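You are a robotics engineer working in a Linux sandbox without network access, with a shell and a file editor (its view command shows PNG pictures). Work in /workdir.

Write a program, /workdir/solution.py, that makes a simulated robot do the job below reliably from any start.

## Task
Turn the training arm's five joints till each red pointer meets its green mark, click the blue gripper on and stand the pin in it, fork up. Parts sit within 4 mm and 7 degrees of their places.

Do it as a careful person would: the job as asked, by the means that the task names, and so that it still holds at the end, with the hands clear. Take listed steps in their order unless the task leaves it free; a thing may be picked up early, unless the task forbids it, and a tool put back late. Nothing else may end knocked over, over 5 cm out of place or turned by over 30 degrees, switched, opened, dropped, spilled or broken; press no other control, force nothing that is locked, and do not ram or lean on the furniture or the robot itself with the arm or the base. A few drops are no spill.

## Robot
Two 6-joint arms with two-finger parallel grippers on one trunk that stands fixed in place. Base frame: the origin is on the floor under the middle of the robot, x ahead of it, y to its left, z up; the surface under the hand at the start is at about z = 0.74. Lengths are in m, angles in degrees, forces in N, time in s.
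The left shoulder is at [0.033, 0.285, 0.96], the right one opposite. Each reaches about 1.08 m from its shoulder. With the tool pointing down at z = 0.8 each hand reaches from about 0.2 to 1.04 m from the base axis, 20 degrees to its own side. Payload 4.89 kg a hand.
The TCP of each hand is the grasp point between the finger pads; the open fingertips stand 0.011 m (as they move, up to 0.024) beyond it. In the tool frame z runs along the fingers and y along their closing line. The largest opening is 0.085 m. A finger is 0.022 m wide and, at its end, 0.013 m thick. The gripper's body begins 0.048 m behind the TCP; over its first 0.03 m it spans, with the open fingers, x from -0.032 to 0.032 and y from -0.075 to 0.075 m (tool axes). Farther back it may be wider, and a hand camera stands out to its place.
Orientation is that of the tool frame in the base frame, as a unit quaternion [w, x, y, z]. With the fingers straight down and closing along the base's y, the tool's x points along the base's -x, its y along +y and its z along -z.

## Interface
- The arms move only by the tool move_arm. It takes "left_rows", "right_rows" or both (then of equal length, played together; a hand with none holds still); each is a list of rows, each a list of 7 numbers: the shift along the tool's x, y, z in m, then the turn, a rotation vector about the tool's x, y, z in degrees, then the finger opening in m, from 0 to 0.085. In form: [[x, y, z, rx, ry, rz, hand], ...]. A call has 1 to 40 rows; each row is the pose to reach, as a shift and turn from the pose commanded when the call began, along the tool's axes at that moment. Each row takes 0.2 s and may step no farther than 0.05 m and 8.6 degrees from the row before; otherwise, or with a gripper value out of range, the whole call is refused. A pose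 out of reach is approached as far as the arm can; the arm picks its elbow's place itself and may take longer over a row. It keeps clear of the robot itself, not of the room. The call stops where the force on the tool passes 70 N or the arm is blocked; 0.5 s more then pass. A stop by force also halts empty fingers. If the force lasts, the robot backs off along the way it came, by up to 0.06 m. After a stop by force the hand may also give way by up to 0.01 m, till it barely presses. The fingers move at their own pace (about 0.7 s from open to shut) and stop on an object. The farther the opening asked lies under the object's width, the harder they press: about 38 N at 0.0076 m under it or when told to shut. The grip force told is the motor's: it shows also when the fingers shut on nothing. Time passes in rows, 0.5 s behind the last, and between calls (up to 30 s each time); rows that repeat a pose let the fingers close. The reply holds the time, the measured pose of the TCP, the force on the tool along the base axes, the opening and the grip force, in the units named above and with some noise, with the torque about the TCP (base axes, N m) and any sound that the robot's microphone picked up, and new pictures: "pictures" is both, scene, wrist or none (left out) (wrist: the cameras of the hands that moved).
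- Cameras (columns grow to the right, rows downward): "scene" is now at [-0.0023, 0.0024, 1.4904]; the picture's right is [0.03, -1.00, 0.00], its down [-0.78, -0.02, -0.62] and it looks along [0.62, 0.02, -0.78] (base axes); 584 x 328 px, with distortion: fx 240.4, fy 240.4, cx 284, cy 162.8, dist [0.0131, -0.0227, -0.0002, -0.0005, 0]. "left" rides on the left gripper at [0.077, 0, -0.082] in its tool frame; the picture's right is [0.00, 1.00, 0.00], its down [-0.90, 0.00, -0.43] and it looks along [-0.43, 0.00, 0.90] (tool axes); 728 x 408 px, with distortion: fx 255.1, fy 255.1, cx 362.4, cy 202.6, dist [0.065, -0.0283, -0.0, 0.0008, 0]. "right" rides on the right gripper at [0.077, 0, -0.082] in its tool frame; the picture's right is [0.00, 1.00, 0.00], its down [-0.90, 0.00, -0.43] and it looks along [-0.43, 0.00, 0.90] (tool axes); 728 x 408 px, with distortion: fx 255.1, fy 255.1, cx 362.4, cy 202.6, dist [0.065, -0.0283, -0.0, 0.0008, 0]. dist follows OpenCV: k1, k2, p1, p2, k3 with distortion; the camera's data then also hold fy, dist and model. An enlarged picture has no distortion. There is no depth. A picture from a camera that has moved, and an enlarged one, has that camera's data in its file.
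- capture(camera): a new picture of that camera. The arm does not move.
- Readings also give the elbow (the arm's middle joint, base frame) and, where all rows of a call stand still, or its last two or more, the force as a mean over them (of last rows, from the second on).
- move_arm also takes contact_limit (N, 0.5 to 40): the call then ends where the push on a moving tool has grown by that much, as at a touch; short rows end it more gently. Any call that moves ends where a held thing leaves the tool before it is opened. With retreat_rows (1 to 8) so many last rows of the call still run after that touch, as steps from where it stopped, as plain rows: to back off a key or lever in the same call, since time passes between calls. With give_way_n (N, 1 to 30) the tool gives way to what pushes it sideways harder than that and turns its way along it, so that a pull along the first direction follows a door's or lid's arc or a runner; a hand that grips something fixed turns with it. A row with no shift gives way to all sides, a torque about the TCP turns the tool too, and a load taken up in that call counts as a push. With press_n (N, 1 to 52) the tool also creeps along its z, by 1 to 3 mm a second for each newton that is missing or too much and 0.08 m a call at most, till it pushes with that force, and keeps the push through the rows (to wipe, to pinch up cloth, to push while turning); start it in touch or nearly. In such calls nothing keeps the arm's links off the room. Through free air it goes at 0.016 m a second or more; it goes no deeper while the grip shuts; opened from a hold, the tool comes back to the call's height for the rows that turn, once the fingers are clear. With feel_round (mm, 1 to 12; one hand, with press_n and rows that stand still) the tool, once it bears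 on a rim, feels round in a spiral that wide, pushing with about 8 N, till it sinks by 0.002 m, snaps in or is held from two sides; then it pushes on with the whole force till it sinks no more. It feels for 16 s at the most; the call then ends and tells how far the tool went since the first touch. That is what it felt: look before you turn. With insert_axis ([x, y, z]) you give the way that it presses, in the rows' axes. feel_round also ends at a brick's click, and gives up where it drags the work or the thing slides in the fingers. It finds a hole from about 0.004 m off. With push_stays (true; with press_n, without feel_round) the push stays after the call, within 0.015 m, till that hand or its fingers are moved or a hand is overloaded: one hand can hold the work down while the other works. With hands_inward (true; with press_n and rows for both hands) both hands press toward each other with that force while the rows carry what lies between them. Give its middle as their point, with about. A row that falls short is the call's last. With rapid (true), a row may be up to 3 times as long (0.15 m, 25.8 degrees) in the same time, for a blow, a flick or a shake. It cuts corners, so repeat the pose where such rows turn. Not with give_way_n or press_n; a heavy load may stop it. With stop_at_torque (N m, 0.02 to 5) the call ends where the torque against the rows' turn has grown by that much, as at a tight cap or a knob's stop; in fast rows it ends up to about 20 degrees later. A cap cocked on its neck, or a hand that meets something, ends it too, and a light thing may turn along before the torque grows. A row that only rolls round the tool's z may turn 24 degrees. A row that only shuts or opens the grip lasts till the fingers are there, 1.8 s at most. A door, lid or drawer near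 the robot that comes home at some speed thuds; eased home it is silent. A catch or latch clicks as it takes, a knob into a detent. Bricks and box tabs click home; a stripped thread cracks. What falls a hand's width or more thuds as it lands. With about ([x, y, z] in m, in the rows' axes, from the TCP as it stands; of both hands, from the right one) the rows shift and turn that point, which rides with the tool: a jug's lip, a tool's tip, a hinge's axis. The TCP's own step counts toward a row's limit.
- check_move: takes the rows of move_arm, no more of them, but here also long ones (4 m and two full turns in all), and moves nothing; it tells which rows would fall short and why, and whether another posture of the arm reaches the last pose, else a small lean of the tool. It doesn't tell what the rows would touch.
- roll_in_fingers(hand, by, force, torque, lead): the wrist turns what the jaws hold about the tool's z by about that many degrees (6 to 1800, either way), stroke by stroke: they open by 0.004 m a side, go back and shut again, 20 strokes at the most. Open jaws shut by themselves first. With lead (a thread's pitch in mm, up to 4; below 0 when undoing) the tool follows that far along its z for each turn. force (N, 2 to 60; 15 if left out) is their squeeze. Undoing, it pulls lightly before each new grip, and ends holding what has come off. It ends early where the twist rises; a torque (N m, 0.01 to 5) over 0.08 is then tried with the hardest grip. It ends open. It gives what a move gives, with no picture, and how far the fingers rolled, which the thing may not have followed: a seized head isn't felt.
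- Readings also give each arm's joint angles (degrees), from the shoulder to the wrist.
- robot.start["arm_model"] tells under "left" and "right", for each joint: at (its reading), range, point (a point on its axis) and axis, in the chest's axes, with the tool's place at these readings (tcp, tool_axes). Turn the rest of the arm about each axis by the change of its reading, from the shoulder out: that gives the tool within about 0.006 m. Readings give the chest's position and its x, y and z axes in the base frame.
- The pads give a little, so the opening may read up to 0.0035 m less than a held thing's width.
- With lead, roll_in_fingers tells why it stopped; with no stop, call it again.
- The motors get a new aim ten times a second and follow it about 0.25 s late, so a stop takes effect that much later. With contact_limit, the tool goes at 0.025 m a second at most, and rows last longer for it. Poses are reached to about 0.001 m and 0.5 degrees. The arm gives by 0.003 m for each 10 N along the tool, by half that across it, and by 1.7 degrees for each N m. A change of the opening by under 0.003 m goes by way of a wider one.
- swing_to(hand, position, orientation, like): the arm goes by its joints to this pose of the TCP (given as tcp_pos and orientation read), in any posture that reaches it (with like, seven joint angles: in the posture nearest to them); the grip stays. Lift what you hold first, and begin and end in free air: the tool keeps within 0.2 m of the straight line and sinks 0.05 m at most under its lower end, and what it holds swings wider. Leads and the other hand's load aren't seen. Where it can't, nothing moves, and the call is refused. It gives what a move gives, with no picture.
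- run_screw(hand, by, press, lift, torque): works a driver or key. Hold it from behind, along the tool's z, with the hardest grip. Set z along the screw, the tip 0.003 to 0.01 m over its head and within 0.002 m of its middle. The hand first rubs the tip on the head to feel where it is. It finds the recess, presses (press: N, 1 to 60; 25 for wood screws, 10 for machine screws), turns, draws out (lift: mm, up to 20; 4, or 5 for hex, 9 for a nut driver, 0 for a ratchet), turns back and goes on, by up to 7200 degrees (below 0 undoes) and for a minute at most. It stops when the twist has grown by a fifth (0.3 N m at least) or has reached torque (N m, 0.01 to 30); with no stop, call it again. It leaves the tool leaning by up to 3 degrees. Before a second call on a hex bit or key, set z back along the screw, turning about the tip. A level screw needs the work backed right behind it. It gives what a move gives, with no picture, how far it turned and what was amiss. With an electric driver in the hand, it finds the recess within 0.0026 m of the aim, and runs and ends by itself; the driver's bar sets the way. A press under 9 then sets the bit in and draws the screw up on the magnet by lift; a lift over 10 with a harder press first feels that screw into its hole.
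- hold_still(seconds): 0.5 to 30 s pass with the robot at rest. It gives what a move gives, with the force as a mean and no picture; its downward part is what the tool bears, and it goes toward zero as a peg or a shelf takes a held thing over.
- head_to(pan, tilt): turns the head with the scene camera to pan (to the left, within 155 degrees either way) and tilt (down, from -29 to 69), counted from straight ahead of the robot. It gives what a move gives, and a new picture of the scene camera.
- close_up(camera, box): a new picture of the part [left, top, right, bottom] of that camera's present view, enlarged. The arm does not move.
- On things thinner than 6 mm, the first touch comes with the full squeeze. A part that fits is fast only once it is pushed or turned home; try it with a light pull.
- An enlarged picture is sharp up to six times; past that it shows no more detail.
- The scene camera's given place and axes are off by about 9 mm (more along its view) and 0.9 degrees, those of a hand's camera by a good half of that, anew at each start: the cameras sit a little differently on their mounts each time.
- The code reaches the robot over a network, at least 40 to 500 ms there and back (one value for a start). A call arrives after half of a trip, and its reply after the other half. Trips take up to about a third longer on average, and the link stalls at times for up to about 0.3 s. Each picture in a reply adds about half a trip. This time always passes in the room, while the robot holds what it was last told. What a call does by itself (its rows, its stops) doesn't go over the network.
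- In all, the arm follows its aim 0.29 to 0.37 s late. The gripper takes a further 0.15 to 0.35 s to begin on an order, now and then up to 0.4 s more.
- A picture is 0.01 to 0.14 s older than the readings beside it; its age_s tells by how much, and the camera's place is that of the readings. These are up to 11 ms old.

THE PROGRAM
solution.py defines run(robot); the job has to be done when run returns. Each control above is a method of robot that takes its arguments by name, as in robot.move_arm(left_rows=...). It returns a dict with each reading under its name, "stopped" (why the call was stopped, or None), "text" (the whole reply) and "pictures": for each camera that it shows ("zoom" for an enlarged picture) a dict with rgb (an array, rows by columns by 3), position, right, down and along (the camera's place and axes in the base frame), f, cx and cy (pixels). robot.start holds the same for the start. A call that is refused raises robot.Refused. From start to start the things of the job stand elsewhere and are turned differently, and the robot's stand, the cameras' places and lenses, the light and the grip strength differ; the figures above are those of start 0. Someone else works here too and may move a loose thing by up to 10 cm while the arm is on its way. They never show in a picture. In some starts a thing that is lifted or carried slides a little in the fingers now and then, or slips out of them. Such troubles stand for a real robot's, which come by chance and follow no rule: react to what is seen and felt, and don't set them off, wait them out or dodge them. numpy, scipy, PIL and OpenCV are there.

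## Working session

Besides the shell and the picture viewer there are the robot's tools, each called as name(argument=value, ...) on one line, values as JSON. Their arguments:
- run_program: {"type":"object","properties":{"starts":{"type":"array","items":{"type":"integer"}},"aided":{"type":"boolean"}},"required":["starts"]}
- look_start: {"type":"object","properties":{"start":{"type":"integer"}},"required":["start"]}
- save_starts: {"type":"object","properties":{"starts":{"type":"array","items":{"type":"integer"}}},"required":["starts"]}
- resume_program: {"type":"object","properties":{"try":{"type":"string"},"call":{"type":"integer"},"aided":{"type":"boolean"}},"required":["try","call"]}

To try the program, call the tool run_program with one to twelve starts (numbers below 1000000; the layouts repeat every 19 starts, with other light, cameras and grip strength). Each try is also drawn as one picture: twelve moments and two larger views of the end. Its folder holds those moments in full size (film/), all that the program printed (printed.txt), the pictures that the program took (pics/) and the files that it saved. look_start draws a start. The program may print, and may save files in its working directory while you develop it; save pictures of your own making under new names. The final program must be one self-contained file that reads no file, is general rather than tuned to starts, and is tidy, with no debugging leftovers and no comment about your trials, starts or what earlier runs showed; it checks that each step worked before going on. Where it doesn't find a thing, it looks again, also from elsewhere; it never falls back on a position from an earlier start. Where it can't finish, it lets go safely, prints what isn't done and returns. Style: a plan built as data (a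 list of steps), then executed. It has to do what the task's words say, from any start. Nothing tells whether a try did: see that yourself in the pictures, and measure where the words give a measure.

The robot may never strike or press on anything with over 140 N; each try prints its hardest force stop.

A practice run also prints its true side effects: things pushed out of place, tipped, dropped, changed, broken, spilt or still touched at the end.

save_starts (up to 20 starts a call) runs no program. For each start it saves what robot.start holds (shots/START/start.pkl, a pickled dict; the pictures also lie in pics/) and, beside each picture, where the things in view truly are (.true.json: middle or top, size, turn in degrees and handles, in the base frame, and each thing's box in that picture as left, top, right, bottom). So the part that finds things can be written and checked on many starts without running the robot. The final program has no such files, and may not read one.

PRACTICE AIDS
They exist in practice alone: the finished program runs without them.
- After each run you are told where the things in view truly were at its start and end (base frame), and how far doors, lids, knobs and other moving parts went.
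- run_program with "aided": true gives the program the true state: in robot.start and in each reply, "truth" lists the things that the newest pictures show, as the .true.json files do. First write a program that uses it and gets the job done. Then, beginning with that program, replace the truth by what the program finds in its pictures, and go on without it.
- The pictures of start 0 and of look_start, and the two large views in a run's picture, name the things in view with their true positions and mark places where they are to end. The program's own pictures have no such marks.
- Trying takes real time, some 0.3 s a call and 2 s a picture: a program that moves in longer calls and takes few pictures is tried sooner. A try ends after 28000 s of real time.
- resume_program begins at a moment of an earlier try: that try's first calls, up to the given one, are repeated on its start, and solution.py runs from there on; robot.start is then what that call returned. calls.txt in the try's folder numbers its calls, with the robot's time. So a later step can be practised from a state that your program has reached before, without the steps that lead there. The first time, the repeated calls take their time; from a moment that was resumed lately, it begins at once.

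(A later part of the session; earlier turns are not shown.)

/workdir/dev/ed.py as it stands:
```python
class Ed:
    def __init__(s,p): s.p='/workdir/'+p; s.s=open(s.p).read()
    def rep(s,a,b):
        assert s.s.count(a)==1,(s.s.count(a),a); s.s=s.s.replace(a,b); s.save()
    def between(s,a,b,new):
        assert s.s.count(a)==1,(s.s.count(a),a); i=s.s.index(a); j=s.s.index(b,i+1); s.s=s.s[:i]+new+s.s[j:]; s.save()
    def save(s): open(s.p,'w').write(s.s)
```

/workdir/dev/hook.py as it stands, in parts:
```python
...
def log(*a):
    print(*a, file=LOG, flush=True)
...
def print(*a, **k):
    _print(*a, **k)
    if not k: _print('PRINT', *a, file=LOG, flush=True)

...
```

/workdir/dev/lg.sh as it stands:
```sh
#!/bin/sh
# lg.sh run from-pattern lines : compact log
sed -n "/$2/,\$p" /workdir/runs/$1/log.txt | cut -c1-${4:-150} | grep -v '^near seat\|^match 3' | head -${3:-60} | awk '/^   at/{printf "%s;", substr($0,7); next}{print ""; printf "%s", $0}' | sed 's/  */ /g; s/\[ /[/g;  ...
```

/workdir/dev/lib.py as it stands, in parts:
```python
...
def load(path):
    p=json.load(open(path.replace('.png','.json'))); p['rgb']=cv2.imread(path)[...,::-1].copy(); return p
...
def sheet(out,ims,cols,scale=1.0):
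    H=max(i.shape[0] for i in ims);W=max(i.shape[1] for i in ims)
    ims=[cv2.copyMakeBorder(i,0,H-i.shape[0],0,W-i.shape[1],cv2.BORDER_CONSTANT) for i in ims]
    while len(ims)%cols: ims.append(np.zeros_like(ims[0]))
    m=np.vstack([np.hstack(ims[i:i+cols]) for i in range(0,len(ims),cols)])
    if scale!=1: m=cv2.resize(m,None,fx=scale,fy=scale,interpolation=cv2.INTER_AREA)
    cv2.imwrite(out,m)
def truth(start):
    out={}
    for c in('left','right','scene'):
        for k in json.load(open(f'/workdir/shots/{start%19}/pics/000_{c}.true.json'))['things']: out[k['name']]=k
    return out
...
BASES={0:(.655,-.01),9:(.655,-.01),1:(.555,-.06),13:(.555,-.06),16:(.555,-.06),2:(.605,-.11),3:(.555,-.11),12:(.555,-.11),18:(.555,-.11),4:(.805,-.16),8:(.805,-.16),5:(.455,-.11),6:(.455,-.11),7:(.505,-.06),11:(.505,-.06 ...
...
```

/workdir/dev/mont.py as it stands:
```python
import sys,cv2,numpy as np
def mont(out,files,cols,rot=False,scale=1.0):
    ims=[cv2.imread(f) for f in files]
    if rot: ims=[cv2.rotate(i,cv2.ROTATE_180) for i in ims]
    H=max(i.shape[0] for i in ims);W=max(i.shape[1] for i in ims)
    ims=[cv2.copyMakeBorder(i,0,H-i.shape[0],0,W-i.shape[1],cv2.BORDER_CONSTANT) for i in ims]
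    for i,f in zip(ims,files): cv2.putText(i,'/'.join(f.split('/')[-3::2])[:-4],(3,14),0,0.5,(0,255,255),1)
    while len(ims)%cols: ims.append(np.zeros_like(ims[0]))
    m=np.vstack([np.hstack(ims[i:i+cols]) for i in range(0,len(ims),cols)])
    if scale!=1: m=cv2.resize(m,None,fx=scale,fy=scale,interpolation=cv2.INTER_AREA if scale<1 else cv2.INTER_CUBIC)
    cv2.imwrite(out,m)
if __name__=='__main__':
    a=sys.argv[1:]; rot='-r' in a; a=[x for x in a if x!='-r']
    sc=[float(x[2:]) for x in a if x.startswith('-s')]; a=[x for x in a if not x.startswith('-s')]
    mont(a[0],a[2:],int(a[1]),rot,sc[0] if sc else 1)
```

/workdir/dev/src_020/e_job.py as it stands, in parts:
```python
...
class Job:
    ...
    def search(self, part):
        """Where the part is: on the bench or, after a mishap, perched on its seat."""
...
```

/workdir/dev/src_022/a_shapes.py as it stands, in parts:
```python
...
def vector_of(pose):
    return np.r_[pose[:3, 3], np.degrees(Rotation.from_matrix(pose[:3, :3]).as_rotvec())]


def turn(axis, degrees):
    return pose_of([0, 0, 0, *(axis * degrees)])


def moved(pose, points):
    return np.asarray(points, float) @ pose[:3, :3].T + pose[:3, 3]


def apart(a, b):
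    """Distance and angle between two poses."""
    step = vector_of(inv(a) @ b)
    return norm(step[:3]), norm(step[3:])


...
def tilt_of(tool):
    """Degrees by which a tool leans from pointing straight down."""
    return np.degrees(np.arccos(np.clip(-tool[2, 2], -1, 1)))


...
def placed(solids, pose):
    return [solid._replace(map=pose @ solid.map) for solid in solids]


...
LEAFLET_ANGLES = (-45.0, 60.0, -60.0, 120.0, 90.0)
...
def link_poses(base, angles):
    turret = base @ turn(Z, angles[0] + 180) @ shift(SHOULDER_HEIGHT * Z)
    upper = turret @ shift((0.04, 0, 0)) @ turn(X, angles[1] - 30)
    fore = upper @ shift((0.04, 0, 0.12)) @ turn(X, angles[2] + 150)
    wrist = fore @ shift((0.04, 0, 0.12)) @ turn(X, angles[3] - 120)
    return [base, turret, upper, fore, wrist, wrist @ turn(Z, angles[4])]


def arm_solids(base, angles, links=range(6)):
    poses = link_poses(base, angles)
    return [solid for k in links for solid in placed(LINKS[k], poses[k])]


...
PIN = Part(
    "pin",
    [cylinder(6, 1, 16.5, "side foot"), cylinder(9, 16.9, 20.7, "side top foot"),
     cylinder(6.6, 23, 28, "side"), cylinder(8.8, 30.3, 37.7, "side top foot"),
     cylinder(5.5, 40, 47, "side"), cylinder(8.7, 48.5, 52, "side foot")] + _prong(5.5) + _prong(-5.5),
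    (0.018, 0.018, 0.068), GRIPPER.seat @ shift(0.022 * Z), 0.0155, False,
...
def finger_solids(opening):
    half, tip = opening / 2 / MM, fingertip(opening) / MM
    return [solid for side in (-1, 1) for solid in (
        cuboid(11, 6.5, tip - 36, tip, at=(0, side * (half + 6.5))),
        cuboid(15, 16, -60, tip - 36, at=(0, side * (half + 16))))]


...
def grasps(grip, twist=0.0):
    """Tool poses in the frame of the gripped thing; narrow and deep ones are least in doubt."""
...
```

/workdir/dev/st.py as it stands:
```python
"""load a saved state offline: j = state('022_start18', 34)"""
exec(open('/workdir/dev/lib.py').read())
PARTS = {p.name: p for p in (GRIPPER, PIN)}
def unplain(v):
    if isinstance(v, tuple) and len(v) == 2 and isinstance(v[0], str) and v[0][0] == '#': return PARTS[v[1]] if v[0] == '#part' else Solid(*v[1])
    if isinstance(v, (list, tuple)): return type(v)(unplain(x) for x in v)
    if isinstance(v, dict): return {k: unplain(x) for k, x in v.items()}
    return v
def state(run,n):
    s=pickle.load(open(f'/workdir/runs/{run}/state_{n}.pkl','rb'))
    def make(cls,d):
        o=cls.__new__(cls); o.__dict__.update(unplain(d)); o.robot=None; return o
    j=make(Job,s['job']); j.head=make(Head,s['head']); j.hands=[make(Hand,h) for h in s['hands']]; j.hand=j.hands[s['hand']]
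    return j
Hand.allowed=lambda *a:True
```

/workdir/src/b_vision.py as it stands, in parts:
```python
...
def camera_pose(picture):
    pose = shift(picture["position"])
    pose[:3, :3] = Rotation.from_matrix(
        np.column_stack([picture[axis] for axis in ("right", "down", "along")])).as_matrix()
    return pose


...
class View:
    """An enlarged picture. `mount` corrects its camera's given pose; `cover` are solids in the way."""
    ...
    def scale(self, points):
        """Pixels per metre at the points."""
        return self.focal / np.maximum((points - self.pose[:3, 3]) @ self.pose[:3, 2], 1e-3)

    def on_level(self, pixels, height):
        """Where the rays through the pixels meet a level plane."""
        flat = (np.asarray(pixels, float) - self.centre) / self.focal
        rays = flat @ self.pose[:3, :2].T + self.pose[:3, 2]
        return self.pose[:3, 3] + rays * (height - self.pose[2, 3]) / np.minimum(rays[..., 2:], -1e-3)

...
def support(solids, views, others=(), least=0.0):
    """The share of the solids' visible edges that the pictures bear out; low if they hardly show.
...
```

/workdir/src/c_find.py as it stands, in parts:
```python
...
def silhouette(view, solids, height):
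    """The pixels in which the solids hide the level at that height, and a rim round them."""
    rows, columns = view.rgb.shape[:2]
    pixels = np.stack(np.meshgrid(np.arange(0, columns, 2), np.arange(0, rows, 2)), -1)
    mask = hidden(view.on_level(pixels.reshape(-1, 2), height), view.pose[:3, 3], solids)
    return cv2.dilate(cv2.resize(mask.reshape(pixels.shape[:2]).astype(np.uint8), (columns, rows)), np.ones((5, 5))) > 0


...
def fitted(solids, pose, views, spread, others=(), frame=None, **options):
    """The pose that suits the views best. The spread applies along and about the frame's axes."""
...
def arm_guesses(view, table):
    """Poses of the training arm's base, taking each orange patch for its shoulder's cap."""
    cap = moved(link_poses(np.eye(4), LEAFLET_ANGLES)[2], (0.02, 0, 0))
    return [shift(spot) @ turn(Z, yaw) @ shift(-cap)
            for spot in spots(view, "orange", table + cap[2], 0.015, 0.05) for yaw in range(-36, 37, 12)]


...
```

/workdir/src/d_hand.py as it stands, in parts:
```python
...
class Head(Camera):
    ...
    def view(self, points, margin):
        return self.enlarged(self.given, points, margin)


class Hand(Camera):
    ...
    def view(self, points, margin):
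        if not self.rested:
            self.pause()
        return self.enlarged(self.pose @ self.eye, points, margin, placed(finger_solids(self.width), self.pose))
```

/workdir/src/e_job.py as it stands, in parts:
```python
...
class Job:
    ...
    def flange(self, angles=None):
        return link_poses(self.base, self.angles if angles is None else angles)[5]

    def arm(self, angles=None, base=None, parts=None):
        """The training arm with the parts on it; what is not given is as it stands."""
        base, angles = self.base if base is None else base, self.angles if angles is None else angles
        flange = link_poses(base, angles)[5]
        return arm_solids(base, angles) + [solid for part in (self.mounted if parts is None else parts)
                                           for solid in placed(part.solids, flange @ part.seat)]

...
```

View /tmp/m.png

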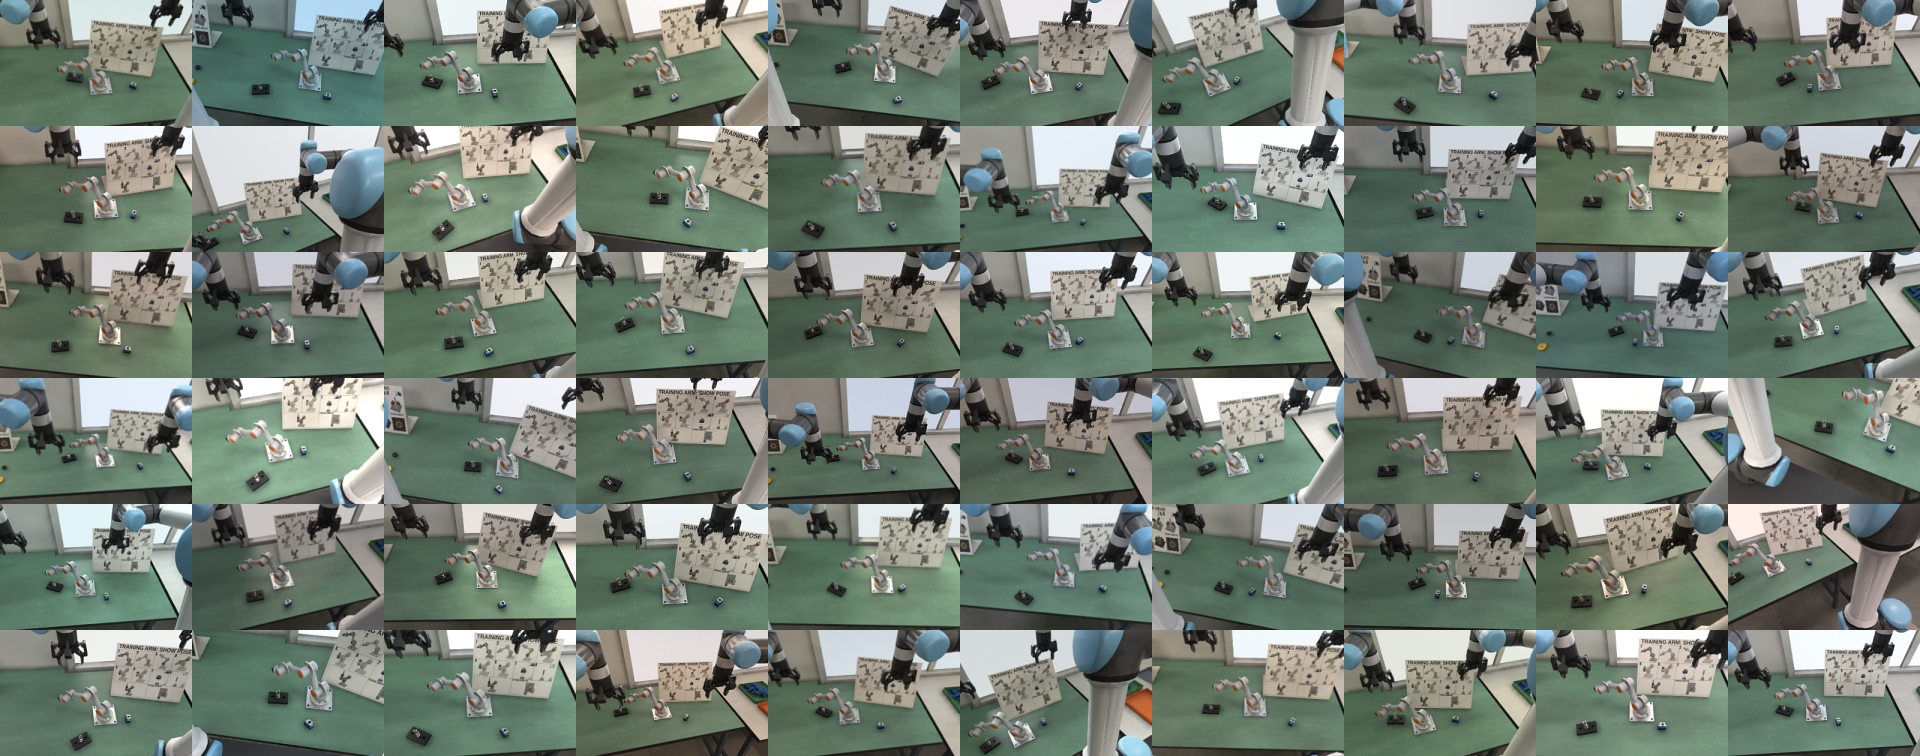

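```bash
cd /workdir; cat > /tmp/e.py <<'EOF'
exec(open('/workdir/dev/ed.py').read())
e=Ed('src/c_find.py')
e.between('def colour_mask(','def silhouette(','''BENCH_GREEN = (0.3, 0.46, 0.35)


def colour_mask(view, colour):
    """The pixels of that colour in a wide view, with the colours balanced on the green of the bench."""
    rgb = cv2.GaussianBlur(view.rgb.astype(np.float32), (0, 0), 0.6)
    green = rgb[..., 1] ** 2 / (rgb[..., 0] * rgb[..., 2] + 400)
    rgb *= BENCH_GREEN / np.median(rgb[green >= np.percentile(green, 80)], axis=0)
    hue, saturation, value = cv2.split(cv2.cvtColor(rgb, cv2.COLOR_RGB2HSV))
    bench = (2 * rgb[..., 1] > 1.09 * (rgb[..., 0] + rgb[..., 2])) & (hue > 70) & (hue < 180)
    return {"orange": (hue > 5) & (hue < 42) & (saturation > 0.38),
            "blue": (hue > 192) & (hue < 250) & (saturation > 0.35),
            "black": ~bench & (saturation < 0.4) & (value < 0.33), "bench": bench}[colour]


''')
EOF
python3 /tmp/e.py; cat > /tmp/t.py <<'EOF'
exec(open('/workdir/dev/lib.py').read())
solids=arm_solids(np.eye(4),np.array(LEAFLET_ANGLES))
def sized(view,colour,height):
    mask = cv2.morphologyEx(colour_mask(view, colour).astype(np.uint8), cv2.MORPH_CLOSE, np.ones((3, 3)))
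    _, _, stats, centres = cv2.connectedComponentsWithStats(mask)
    places = view.on_level(centres[1:], height)
    return places,np.sqrt(stats[1:, cv2.CC_STAT_AREA]) / view.scale(places)
cap = moved(link_poses(np.eye(4), LEAFLET_ANGLES)[2], (0.02, 0, 0))
ims=[]
for n in list(range(19))+list(range(1000,1060)):
    v=View(load(f'shots/{n}/pics/000_scene.png'),np.zeros(6)); t=truth(n); b=np.array(BASES[n%19])
    rgb=v.rgb.astype(float); g=rgb[...,1]**2/(rgb[...,0]*rgb[...,2]+400); col=np.median(rgb[g>=np.percentile(g,80)],0)/255
    out=[]
    for c,h,p,lo in(('orange',0.74+cap[2],b+cap[:2],0.004),('blue',0.752,t['blue gripper']['centre'][:2],0.008),('black',0.752,t['sample clevis pin']['centre'][:2],0.03)):
        P,S=sized(v,c,h); d=norm(P[:,:2]-p,axis=1) if len(P) else np.array([9]); k=np.argmax(np.where(d<0.045,S,0)) if len(P) else 0
        on=(np.abs(P[:,0]-b[0]-0.06)<0.38)&(np.abs(P[:,1]-b[1]-0.12)<0.57)&(S>lo)&(S<0.12)
        out.append('%s %2.0f/%2.0f n%d'%(c,d[k]*1000,S[k]*1000,on.sum()) if d[k]<0.045 else c+' MISS    ')
    print(n,col.round(2),*out)
    if n in(1001,1021,1031,1041,1049,1028):
        im=v.rgb[...,::-1].copy()
        for c,k in(('bench',(0,160,0)),('orange',(0,128,255)),('blue',(255,0,0)),('black',(255,0,255))): im[colour_mask(v,c)]=k
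        ims.append(im)
sheet('/tmp/m.png',ims,3)
EOF
python3 /tmp/t.py | paste - - | column -t | sed 's/  */ /g'
```

```text
bash: column: command not found
```

View /tmp/m.png

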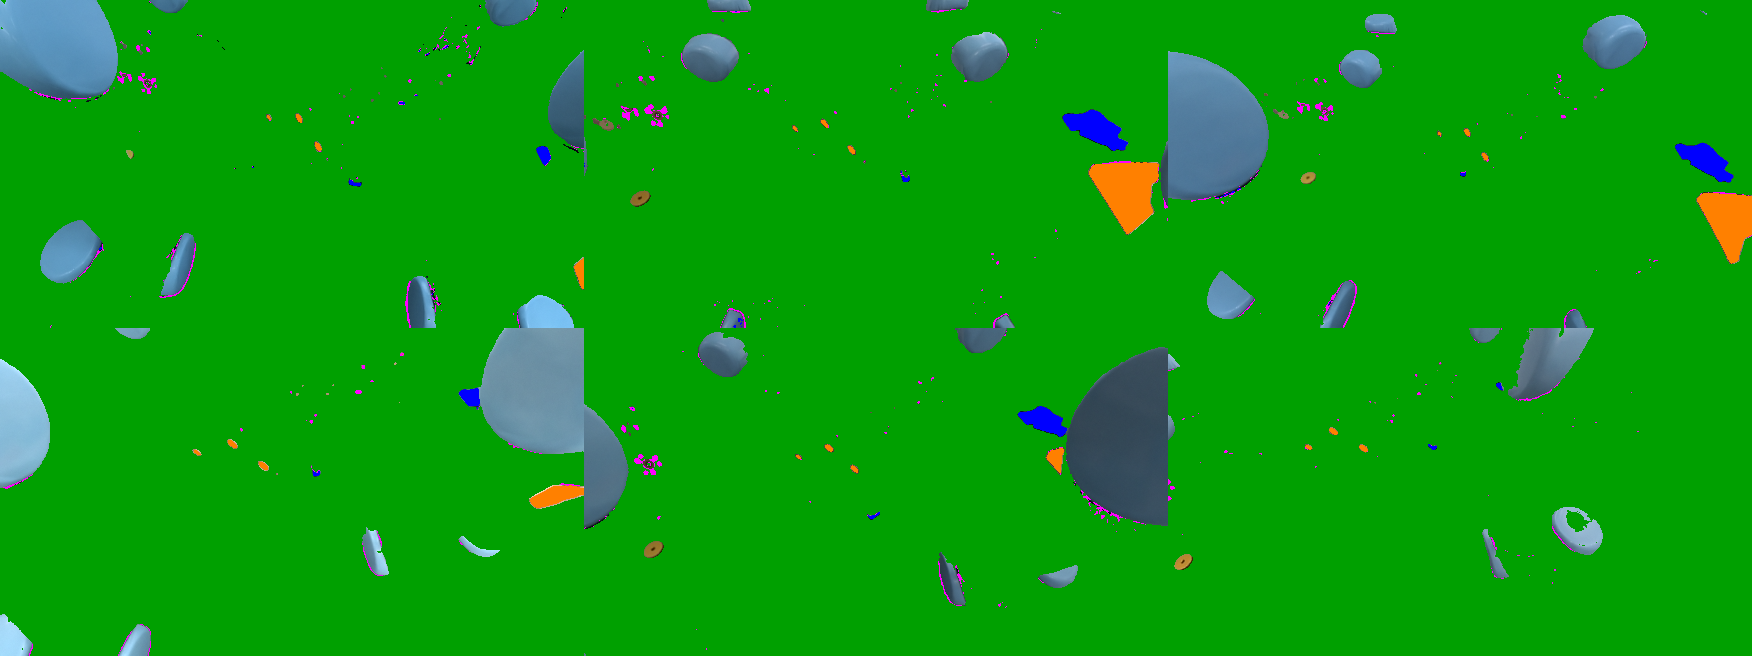

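```bash
cd /workdir; cat > /tmp/t2.py <<'EOF'
exec(open('/workdir/dev/lib.py').read())
R=[]
for n in list(range(19))+list(range(1000,1060)):
    rgb=cv2.GaussianBlur(load(f'shots/{n}/pics/000_scene.png')['rgb'].astype(np.float32),(0,0),0.6); g=rgb[...,1]**2/(rgb[...,0]*rgb[...,2]+400)
    R.append([np.median(rgb[g>=np.percentile(g,q)],0)/255 for q in (80,90)])
R=np.array(R)
for k in (0,1):
    r=R[:,k]; q=r[:,1]**2/r[:,0]/r[:,2]; print(np.median(r,0),np.percentile(r/r[:,1:2],(0,10,50,90,100),axis=0).T,np.percentile(q,(0,10,50,90,100)),np.percentile(r[:,1],(0,50,100)))
for f in sorted(glob.glob('runs/02[23]_*/pics/005_zoom.png')):
    rgb=cv2.GaussianBlur(load(f)['rgb'].astype(np.float32),(0,0),0.6); g=rgb[...,1]**2/(rgb[...,0]*rgb[...,2]+400)
    r=np.median(rgb[g>=np.percentile(g,80)],0)/255; print(f[5:16],r,'%.2f'%(r[1]**2/r[0]/r[2]))
EOF
python3 /tmp/t2.py
```

```text
[0.346 0.442 0.365] [[0.657 0.754 0.785 0.826 0.844]
 [1.    1.    1.    1.    1.   ]
 [0.777 0.798 0.834 0.87  0.92 ]] [1.389 1.466 1.517 1.599 1.656] [0.331 0.442 0.619]
[0.342 0.44  0.365] [[0.651 0.744 0.777 0.816 0.842]
 [1.    1.    1.    1.    1.   ]
 [0.766 0.783 0.825 0.858 0.911]] [1.427 1.506 1.563 1.643 1.687] [0.33  0.44  0.604]
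022_start14 [0.336 0.432 0.341] 1.63
022_start16 [0.325 0.413 0.333] 1.57
022_start17 [0.323 0.43  0.372] 1.54
022_start18 [0.374 0.479 0.405] 1.52
023_start19 [0.343 0.437 0.359] 1.55
023_start23 [0.444 0.577 0.496] 1.51
023_start24 [0.3   0.387 0.308] 1.62
023_start29 [0.332 0.401 0.321] 1.51
023_start33 [0.33  0.422 0.354] 1.53
023_start35 [0.305 0.412 0.349] 1.59
023_start36 [0.379 0.474 0.374] 1.59
023_start37 [0.389 0.494 0.397] 1.58
```

```bash
cd /workdir; sed -i 's/BENCH_GREEN = (0.3, 0.46, 0.35)/BENCH_GREEN = (0.345, 0.44, 0.365)/' src/c_find.py; python3 /tmp/t.py | cut -d' ' -f1,5- | sed 's/[0-9.]* *\]//; s/  */ /g; s/orange/o/; s/blue/b/; s/black/k/' | paste - - - 
```

```text
0 o 6/21 n4 b 5/26 n1 k 9/63 n1	1 o 10/21 n5 b 22/23 n1 k 19/65 n2	2 o 6/23 n5 b 10/19 n1 k 9/61 n2
3 o 4/23 n8 b 16/21 n1 k 7/64 n1	4 o 19/24 n6 b 27/25 n1 k 24/55 n1	5 o 11/23 n11 b 10/25 n3 k 7/69 n2
6 o 12/23 n9 b 5/22 n2 k 11/65 n1	7 o 3/21 n7 b 8/23 n2 k 4/69 n2	8 o 18/25 n4 b 30/20 n1 k 24/52 n1
9 o 22/20 n5 b 25/26 n1 k 28/58 n1	10 o 18/22 n7 b 22/22 n2 k 19/67 n2	11 o 15/22 n10 b 11/22 n2 k 12/67 n2
12 o 7/21 n4 b 4/26 n1 k 4/63 n1	13 o 6/21 n7 b 2/25 n1 k 6/63 n2	14 o 14/20 n8 b 3/21 n2 k 12/59 n5
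15 o 2/24 n4 b 9/23 n2 k 3/65 n1	16 o 4/22 n7 b 15/24 n2 k 7/61 n4	 o 18/20 n7 b 24/21 n2 k 23/63 n3
 o 8/22 n5 b 18/23 n1 k 8/63 n1	1000 o 19/22 n6 b 13/27 n1 k 20/62 n2	 o 22/22 n7 b 29/26 n2 k 20/62 n2
1002 o 6/23 n6 b 22/20 n1 k 11/62 n4	1003 o 16/23 n5 b 11/22 n1 k 16/62 n2	1004 o 21/24 n7 b 11/25 n1 k 18/62 n4
1005 o 15/21 n8 b 31/22 n2 k 18/65 n2	1006 o 5/22 n5 b 14/26 n1 k 8/69 n1	1007 o 26/21 n4 b 35/26 n1 k 23/64 n2
1008 o 9/22 n9 b 18/24 n2 k 14/65 n3	1009 o 5/23 n6 b 16/20 n1 k 2/62 n2	1010 o 5/23 n8 b 17/20 n1 k 6/67 n3
1011 o 15/26 n4 b 19/27 n1 k MISS 	1012 o 8/21 n6 b 29/18 n2 k 11/68 n2	1013 o 20/22 n10 b 26/22 n2 k 20/67 n2
1014 o 23/20 n7 b 24/24 n1 k 28/64 n1	1015 o 17/25 n4 b 28/19 n1 k MISS 	1016 o 6/22 n6 b 9/26 n2 k 6/60 n3
1017 o 19/23 n7 b 31/23 n3 k 17/67 n2	1018 o 18/22 n8 b 7/20 n2 k 23/67 n2	1019 o 5/23 n6 b 17/26 n1 k 4/63 n2
1020 o 17/21 n7 b 25/23 n1 k 23/67 n6	1021 o 14/21 n4 b 19/20 n1 k 12/63 n2	1022 o 11/24 n7 b 6/25 n1 k 9/67 n1
1023 o 25/22 n8 b 19/24 n2 k 23/64 n3	1024 o 22/22 n9 b 20/24 n2 k 19/65 n1	1025 o 12/23 n6 b 20/25 n1 k 14/65 n1
1026 o 9/22 n5 b 5/26 n1 k 7/66 n2	1027 o 11/22 n6 b 17/22 n1 k 11/62 n1	1028 o 12/22 n4 b 5/18 n1 k 18/60 n2
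1029 o 25/22 n4 b 13/19 n1 k 22/65 n2	1030 o 22/22 n4 b 29/22 n1 k 24/48 n2	1031 o 10/21 n5 b 9/19 n1 k 11/66 n2
1032 o 10/22 n5 b 16/21 n2 k 9/63 n2	1033 o 21/22 n9 b 30/23 n2 k 19/68 n1	1034 o 5/25 n5 b 25/22 n1 k MISS 
1035 o 10/22 n8 b 9/25 n1 k 11/61 n4	1036 o 5/20 n4 b 15/20 n1 k 8/65 n1	1037 o 25/21 n7 b 43/19 n1 k 28/65 n3
1038 o 13/22 n5 b 16/26 n1 k 16/64 n1	1039 o 3/24 n8 b 9/28 n2 k 6/66 n2	 o 13/20 n4 b 27/20 n2 k 16/59 n1
1041 o 3/23 n4 b 15/21 n1 k 9/66 n1	1042 o 18/23 n6 b 17/23 n2 k 11/67 n4	1043 o 21/21 n10 b 30/24 n2 k 22/64 n2
 o 17/22 n4 b 10/23 n1 k 15/62 n1	1045 o 11/21 n4 b 7/25 n1 k 9/62 n3	1046 o 7/24 n6 b 8/23 n1 k 5/63 n2
1047 o 15/24 n8 b 8/20 n2 k 22/62 n3	1048 o 17/23 n8 b 34/18 n2 k 20/67 n2	 o 24/26 n7 b 34/25 n1 k 28/60 n1
1050 o 8/22 n7 b 15/22 n3 k 8/68 n1	1051 o 18/24 n11 b 11/24 n2 k 22/69 n4	1052 o 23/21 n7 b 32/24 n2 k 22/69 n1
1053 o 4/27 n16 b 17/21 n1 k 8/54 n1	1054 o 20/20 n3 b 27/27 n1 k 26/57 n2	1055 o 2/20 n4 b 17/21 n1 k 8/68 n2
1056 o 11/21 n6 b 28/20 n1 k 18/64 n1	1057 o 6/24 n6 b 17/26 n1 k 7/64 n1	1058 o 10/22 n8 b 17/25 n2 k 6/67 n2
1059 o 14/21 n5 b 1/20 n2 k 13/63 n3		
```

View /tmp/m.png

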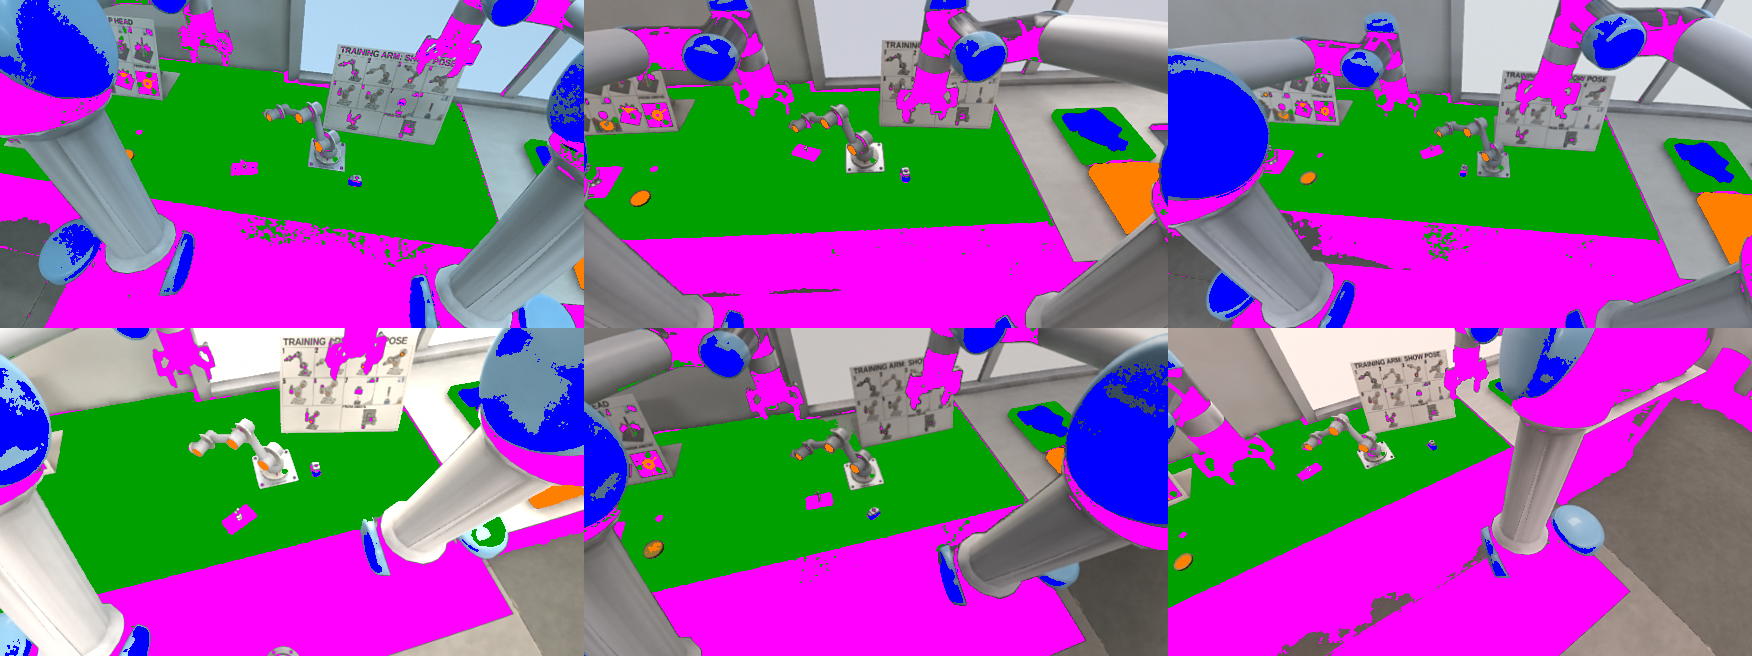

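```bash
cd /workdir; sed -i 's/"orange", table + cap\[2\], 0.015, 0.05/"orange", table + cap[2], 0.008, 0.05/' src/c_find.py; cat > dev/sup.py <<'EOF'
import glob,re,sys,numpy as np
for f in sorted(sum((glob.glob(f'/workdir/runs/{p}*/log.txt') for p in sys.argv[1:]),[])):
    L=open(f).read().splitlines()
    m=lambda pat:[float(l.split()[-2]) for l in L if re.match(pat,l) and l.split()[-1]!='None']
    blk=m('match 3 15'); g=m(r'match 5 15'); g1=m('match 5 1 '); p=m('match 12 15'); p1=m('match 12 1 ')
    s=[float(re.search(r'support (\S+)',l)[1]) for l in L if l.startswith('sight')]
    A=np.array([[float(x) for x in re.search(r'support \[(.*?)\]',l)[1].split()] for l in L if l.startswith('angles')])
    f2=lambda v:' '.join('%.0f'%(100*x) for x in v[:7])
    print(f.split('/')[-2][:12],'| blk',f2(blk[:3]),'| g',f2(g),'| p',f2(p[:4]),'| held',f2(s),'| links',f2(A.min(0)) if len(A) else '')
EOF
python3 dev/sup.py 018 020 022 023
```

```text
018_start1 | blk 93 93 93 | g 72 72 92 | p  | held 91 90 91 90 91 91 75 | links 
018_start15 | blk 94 95 94 | g 78 77 92 | p  | held 79 83 83 83 84 86 | links 
018_start2 | blk 86 87 88 | g 74 74 92 | p  | held 79 82 81 79 81 79 | links 
018_start4 | blk 90 91 90 | g 82 84 2 79 85 | p  | held 87 88 86 | links 
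018_start5 | blk 32 21 10 | g 85 85 92 | p  | held 87 81 76 89 87 84 83 | links 
018_start6 | blk 94 94 93 | g 73 91 79 95 | p  | held 88 90 89 91 86 91 89 | links 
020_start11 | blk 87 85 85 | g 87 88 89 | p 84 85 | held 86 86 84 82 81 80 | links 62 23 41 73 73 59
020_start12 | blk 88 88 89 | g 75 74 92 | p 65 87 | held 90 88 90 80 82 81 | links 81 44 65 85 75 77
020_start13 | blk 94 94 95 | g 77 77 90 | p 64 85 84 10 | held 88 86 84 | links 41 21 43 51 38 41
020_start3 | blk 87 81 81 | g 88 88 91 33 81 | p 74 87 | held 92 90 90 83 83 82 | links 46 50 50 30 49 32
020_start5 | blk 95 96 95 | g 83 83 92 | p 76 85 | held 79 91 89 72 81 78 | links 41 49 61 65 54 0
020_start7 | blk 94 94 94 | g 83 84 92 | p 73 88 | held 86 87 85 87 86 86 | links 52 56 67 51 70 31
020_start8 | blk 94 94 94 | g 76 75 92 | p 67 84 | held 90 89 89 76 76 84 | links 75 52 44 70 66 58
020_start9 | blk 88 89 88 | g 75 75 1 75 90 | p 59 20 15 63 | held 89 88 90 82 81 83 | links 51 55 60 62 67 47
022_start14 | blk 93 92 92 | g 83 85 91 85 91 35 86 | p 68 87 9 10 | held 88 91 91 | links 61 45 45 69 62 62
022_start16 | blk 94 94 94 | g 82 82 94 31 76 40 89 | p 72 89 8 9 | held 90 91 89 64 | links 48 69 51 52 58 33
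022_start17 | blk 94 94 94 | g 79 80 94 14 11 9 30 | p  | held  | links 79 55 59 71 71 71
022_start18 | blk 93 92 92 | g 78 77 89 33 34 27 35 | p 64 85 9 10 | held 92 92 91 | links 51 59 56 68 72 65
023_start19 | blk 91 91 91 | g 75 75 95 | p 62 84 | held 87 86 86 78 81 79 | links 51 41 46 61 61 67
023_start23 | blk 91 92 91 | g 77 76 95 | p 72 85 | held 90 88 91 84 85 86 | links 80 62 61 82 73 75
023_start24 | blk 94 93 92 | g 85 80 93 | p 77 75 | held 93 94 93 73 71 73 | links 86 66 75 91 73 30
023_start29 | blk 93 94 94 | g 80 79 89 | p 72 88 | held 91 89 88 84 86 86 | links 40 64 63 81 79 68
023_start33 | blk  | g  | p  | held  | links 
023_start35 | blk 94 94 94 | g 78 79 93 | p 70 87 | held 89 89 90 72 71 68 | links 21 61 52 65 69 58
023_start36 | blk 95 95 95 | g 81 81 89 | p 70 86 | held 91 88 90 80 82 82 | links 58 65 67 77 70 63
023_start37 | blk 91 93 93 | g 79 79 89 | p 69 85 | held 87 85 85 81 81 82 | links 73 63 62 74 71 71
```

```bash
cd /workdir; dev/lg.sh 023_start35 'stand the pin' 70 150 | cut -c1-1500; dev/lg.sh 023_start24 'stand the pin' 70 150 | cut -c1-1200
```

```text
== 19 stand the pin in the gripper t 392.7 cpu 50 call 249
match 12 15 [566.11 211.45 742.52 0. 0. 137.89] 0.70 24
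FOUND pin [566.1 211.5 776.5] axis [0. 0. 1.] true None t 401.9
match 12 1 [566.02 211.38 742.52 0. 0. 136.84] 0.87 25
match 12 15 [566.02 211.38 742.52 0. 0. 136.84] 0.87 26
again [566. 211.4 776.5] axis [0. 0. 1.]
grip right tilt 0 w 0.018 0.0175 F [1.2 -0.6 -0.5] [42. 54. 62. 116. 90. -5.]
sight held [-0.23 -0.11 -0.06 0.08 0. -0.] support 0.72 w 0.0172 27
 seat [-0.06 0.11 -0.][0.5 0.3 20.8] F [0. 1.1 -1.5];
sight held [5.4 -0.43 2.54 -0.18 -3.15 0.03] support 0.71 w 0.0172 28
 seat [0.1 0.35 0.01][0.1 -0.2 18.2] F [-0.2 -0.3 0.3];
sight held [0.07 -0.27 0.01 -0.01 0. -0.01] support 0.68 w 0.0172 29
 seat [-0.09 0.31 0.][-0.3 0.4 17.9] F [-0.5 -0.6 -1.1];[0.3 -0.5 16.6] F [1. 0. -0.5];[-0.6 -0.5 16.5] F [0.9 -0.1 -1.9];[0. -0.6 15.2] F [-0.3 -0.4 -0.7];[-1.2 -1.4 14.2] F [-0.2 0. -1.3];[-1.6 -0.4 12.6] F [0.3 -0.2 -0.3];[-0.6 -0.1 11.3] F [-0.4 -0.3 -1.6];[-0.6 -0.3 11.2] F [-2.6 0.3 3.1];[-1.7 -1.1 11.7] F [-2.6 0.3 1.8];[-1.7 -1.1 11.5] F [-0.7 0. 1.7];[-0.6 -0.1 10.7] F [-2.9 -0.9 2.7];[-0.7 0.6 9.8] F [-3. -0.4 3.5];[-0.8 0.6 9.6] F [-3. 1.5 3.1];[-1.7 0.6 9.7] F [-2.7 1.2 1.2];[-2.1 0.7 9.6] F [-3.3 1.1 2.7];[-2.6 1.1 9.3] F [-1.1 1.3 2.9];[-3. 1.4 9.2] F [0.4 1. 0.];[-1.9 2.4 7.8] F [0.1 0.4 -0.5];[-2.1 2.4 6.7] F [-0.2 0.5 -0.8];[-2.1 2.4 6.8] F [0. -0.2 -0.5];[-2.1 2.5 4.2] F [-0.6 0.7 -1.2];[-2.5 2.4 3.4] F [0.6 -0.6 -0.4];[-2.5 2.1 2.] F [0.5 0. -1.];[-2.3 2.1 2.1] F [-0.5 0.2 -0.7];[-1.6 2.3 1.6] F [1. -0.7 -1.];[-1.4 1.8 0.6] F [-2.6 0.7 0.];[-2.1 2. 0.6] F [-3.9 1. 0.3];[-2.8 2. 0.5] F [-3.4 2.3 -0.2];[-3. 1.8 0.3] F [-3.9 0.8 -0.3];
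== 20 read the joints t 523.8 cpu 75 call 324

== 19 stand the pin in the gripper t 420.1 cpu 79 call 303
match 12 15 [303.94 32.56 742.59 0. 0. 140.57] 0.77 24
FOUND pin [303.9 32.6 776.6] axis [0. 0. 1.] true None t 429.5
calibrated left [455. -109.48 740.04 0. 0. 0.06] [0.05 -0.21 0.33 -0.09 -0.15] [1.47 3.89 -6.85 0.38 0.37 -0.51]
match 12 1 [303.98 32.29 742.59 0. 0. 142.2] 0.74 25
match 12 15 [303.98 32.29 742.59 0. 0. 142.18] 0.75 26
again [304. 32.3 776.6] axis [0. 0. 1.]
grip left tilt 0 w 0.018 0.0175 F [0. 0.1 -0.2] [41. 17. 130. 147. 90. 3.]
sight held [-0.42 -0.1 -0.14 0.01 0.01 0.01] support 0.73 w 0.0174 27
 seat [-0.02 -0.07 0.01][-0.3 0.3 21.5] F [-0.6 0.1 -0.7];
sight held [-0.24 0.17 -0.12 -0.06 0.01 0.01] support 0.71 w 0.0174 28
 seat [-0.1 0.08 0.02][-0.1 0.1 18.5] F [-0.6 0.1 -0.9];
sight held [0.03 -0.02 -0.05 0.03 0.01 0.01] support 0.73 w 0.0174 29
 seat [0.05 -0.01 0.01][0.4 0.4 17.3] F [-0.7 0. -0.9];[-0.4 -0.2 16.4] F [0.4 0. -1.];[-0.4 -0. 15.2] F [-0.2 1.1 -0.9];[-0.1 -0. 13.9] F [0.5 -0.5 -0.3];[-0.1 -0. 13.7] F [0. -0.9 -0.3];[-0.4 -0.6 12.2] F [-0.2 0.1 -0.8];[-0.2 -0. 11.7] F [-0.3 1.6 1.2];[0.6 -0.1 11.8] F [-0.6 1.8 -0.1];[-0.5 0.2 11.3] F [-1.1 0.9 -1.2];[-1.2 0.1 10.4] F [1.4 -0.8 0.3];[-1.1 -0.8 9.1] F [1.3 -0.8 -0.3];[-1.2 -0.8 8.8] F [0.2 -0.4 0.];[-1.4 -0.6 7.7] F [0.3 -0.2 -0.8];[-1. -0.6 6.1] F [-0.6 0.6 -0.7];[-1.5 -0.2 5.1] F [-1. 0. -0.9];[-1.6 -0.2 4.6] F [0.8 -1.1 -0.7];[-1.6 -0.4 3.2] F [-0.1 -0.5 -0.3];[-0.8 -0.4 1.9] F [0.3 -0.4 -0.8];[-1.1 -0.6 1.5] F [-0.2 0.6 -1.];[-1.7 -0.4 0.6] F [0.9 -1.1 -0.9];[-1.7 -0.5 0.5] F [0.3 -0.7 -0.9];[-1.3 -0.5 0.2] F [-0.6 0. -0.7];
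== 20 read the joints t 560.4 cpu 110 call 390
```

```bash
cd /workdir/runs/023_start35; ls pics | tail -8 | tr '\n' ' '; python3 ../../dev/mont.py /tmp/m.png 3 -s0.9 ov_027.jpg ov_028.jpg ov_029.jpg ../023_start24/ov_025.jpg ../023_start24/ov_027.jpg ../023_start24/ov_029.jpg
```

```text
301_zoom.json 301_zoom.png 317_zoom.json 317_zoom.png 325_zoom.json 325_zoom.png 330_zoom.json 330_zoom.png 
```

View /tmp/m.png

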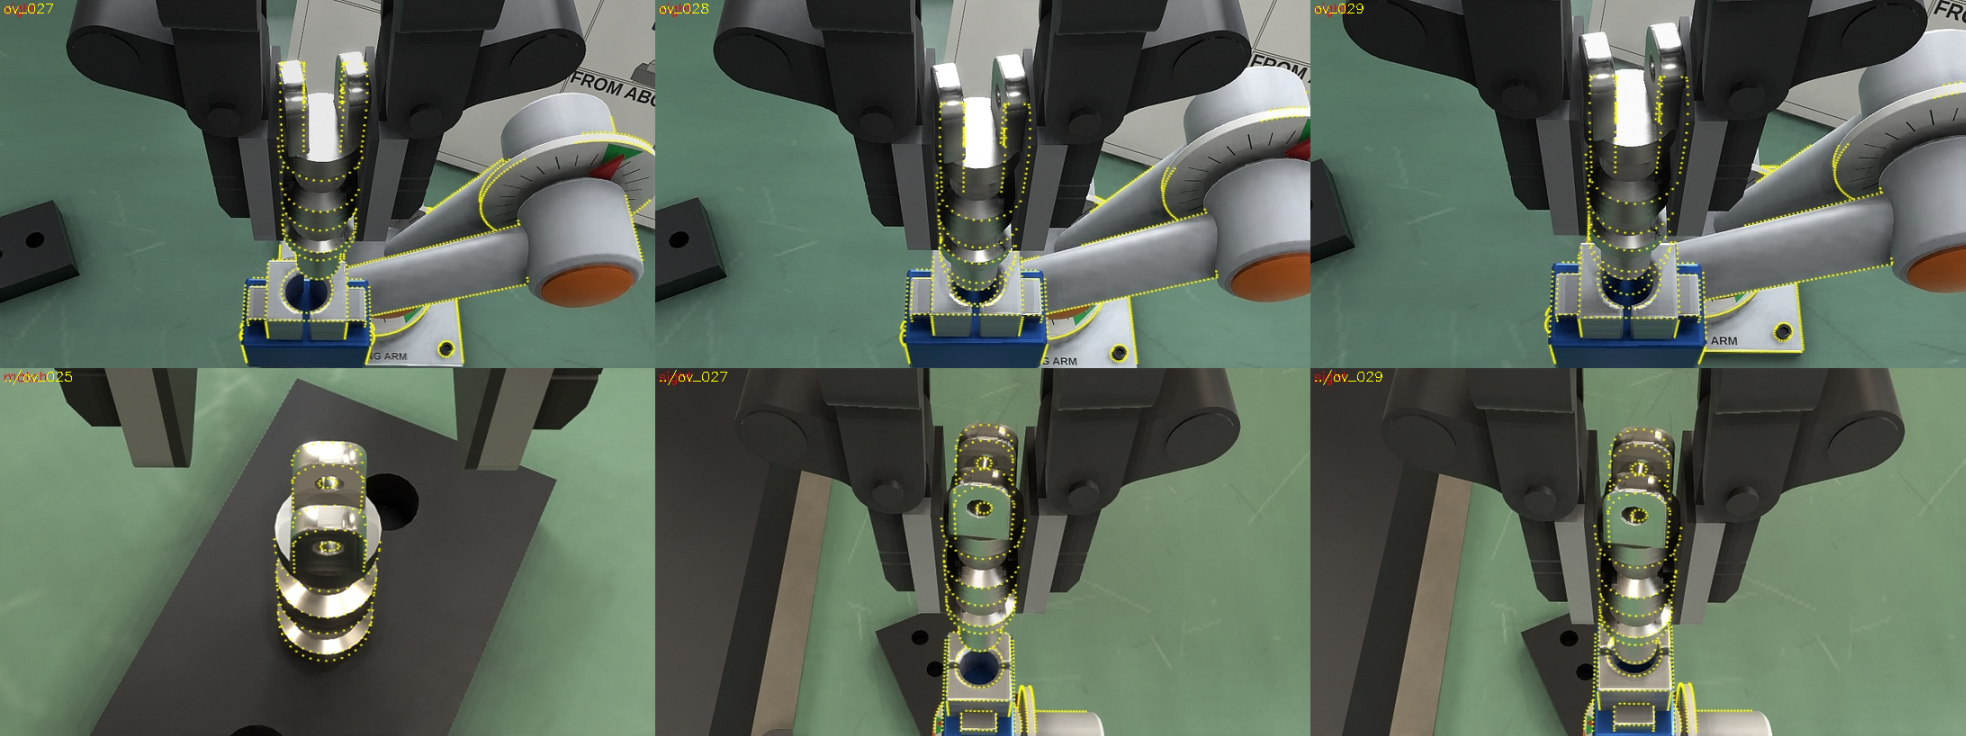

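```bash
cd /workdir; cat > /tmp/t.py <<'EOF'
exec(open('/workdir/dev/st.py').read())
import re
def cases():
  for s in (19,29,35,36,37,23,24):
    run=f'023_start{s}'; L=open(f'runs/{run}/log.txt').read()
    n=int(re.findall(r'== (\d+) stand',L)[-1]); j=state(run,n)
    g=re.findall(r'grip (\w+) tilt (\d+) w 0.018',L)[-1]; h=j.hands[g[0]=='left']
    if g[0]=='left': h.mount=np.array([float(x) for x in re.findall(r'calibrated left.*\[(.*?)\]',L)[-1].split()])*[.001,.001,.001,1,1,1]
    fs=sorted(glob.glob(f'runs/{run}/pics/*_zoom.png'))[-3:]
    for f in fs:
        p=load(f); tool=camera_pose(p)@inv(h.eye)
        v=View(p,h.mount,placed(finger_solids(0.0174),tool))
        holds=[inv(x.tool) for x in grasps(PIN.grip) if abs(tilt_of(x.tool)-int(g[1]))<2 and x.doubt<-30]
        seat=j.flange()@PIN.seat
        held=min(holds,key=lambda H:min(apart(tool@H,seat@turn(Z,y))[1] for y in (0,180)))
        yield s,j,v,tool,held
if __name__=='__main__':
  for s,j,v,tool,held in cases():
    others=j.arm()
    def snug(pose): return fitted(PIN.solids,pose,[v],(0.0007, 0.0004, 0.0004, 0.3, 0.1, 0.3),others,tool)
    p0=snug(tool@held); out=[]
    for roll in range(-30,31,10):
        p=p0@turn(Z,roll); p=fitted(PIN.solids,p,[v],(0,0,0,0,0,8),others,p); p=snug(p);  p=fitted(PIN.solids,p,[v],(0,0,0,0,0,8),others,p)
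        out.append('%5.1f:%2.0f'%(vector_of(inv(tool@held)@p)[5],100*support(placed(PIN.solids,p),[v],others)))
    print(s,'%.2f'%support(placed(PIN.solids,p0),[v],others),*out)
EOF
cp /tmp/t.py dev/heldcases.py; python3 /tmp/t.py
```

```text
19 0.67 -27.4:68 -26.8:66  -4.3:66  -3.5:68   6.8:75   7.1:74  35.2:61
19 0.70 -28.1:65  -4.2:68  -4.1:66  -3.8:68   6.6:75   6.7:75  34.3:64
19 0.70 -28.1:63 -27.1:64  -3.8:66  -3.2:66   6.5:73   6.6:73  34.3:63
29 0.84 -33.2:64  -0.5:79   1.1:83   1.1:83   1.2:83  25.7:67  32.2:64
29 0.83 -33.5:65  -0.1:78   1.4:83   1.6:83   1.8:82   1.8:83  32.5:64
29 0.83 -33.3:64   0.6:81   1.2:83   1.4:83   1.4:81   1.5:82  32.4:66
35 0.69 -34.9:60 -16.4:65   8.3:78   9.9:80  10.3:80  11.5:80  11.7:80
35 0.68 -36.9:63  -6.5:73  -2.5:72  10.5:80  11.0:79  11.7:81  11.8:81
35 0.70 -35.0:64  -3.4:75   2.4:74  10.3:82  11.0:80  11.6:82  11.7:82
36 0.81 -32.6:58  -2.7:75  -1.7:77  -0.6:82  -0.5:83  -0.3:84  33.2:58
36 0.83 -32.5:62  -2.0:78  -0.9:83  -0.4:84  -0.3:83  -0.1:83  33.3:60
36 0.82 -32.3:60  -2.2:76  -0.4:82  -0.2:83  -0.1:82   0.2:82  33.5:61
37 0.79 -31.8:59  -0.1:80   0.0:78   0.1:79   0.1:78   0.2:79  33.7:62
37 0.79 -31.7:57   0.1:82   0.3:80   0.3:80   0.4:80   0.4:79  34.2:58
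37 0.79 -31.9:57  -0.1:83   0.1:80   0.1:81   0.1:80   0.4:82  33.9:63
23 0.78 -31.9:59   1.3:77   2.0:79   2.1:79   2.3:79   2.3:79  34.1:62
23 0.76 -31.3:63   1.8:79   1.5:81   1.6:80   1.7:79   1.8:80  34.6:61
23 0.78 -31.3:64   1.5:82   1.3:81   1.3:81   1.5:80   1.5:82  34.8:62
24 0.71 -13.5:71 -10.4:76 -10.1:68  -2.6:74  -2.4:74  19.7:63  19.9:61
24 0.70 -13.9:72 -11.7:78 -10.1:72  -2.9:75  -3.0:73  19.8:63  19.9:62
24 0.71 -12.9:71 -11.1:78  -9.8:69  -2.8:72  -2.9:73  19.3:61  20.0:61
```

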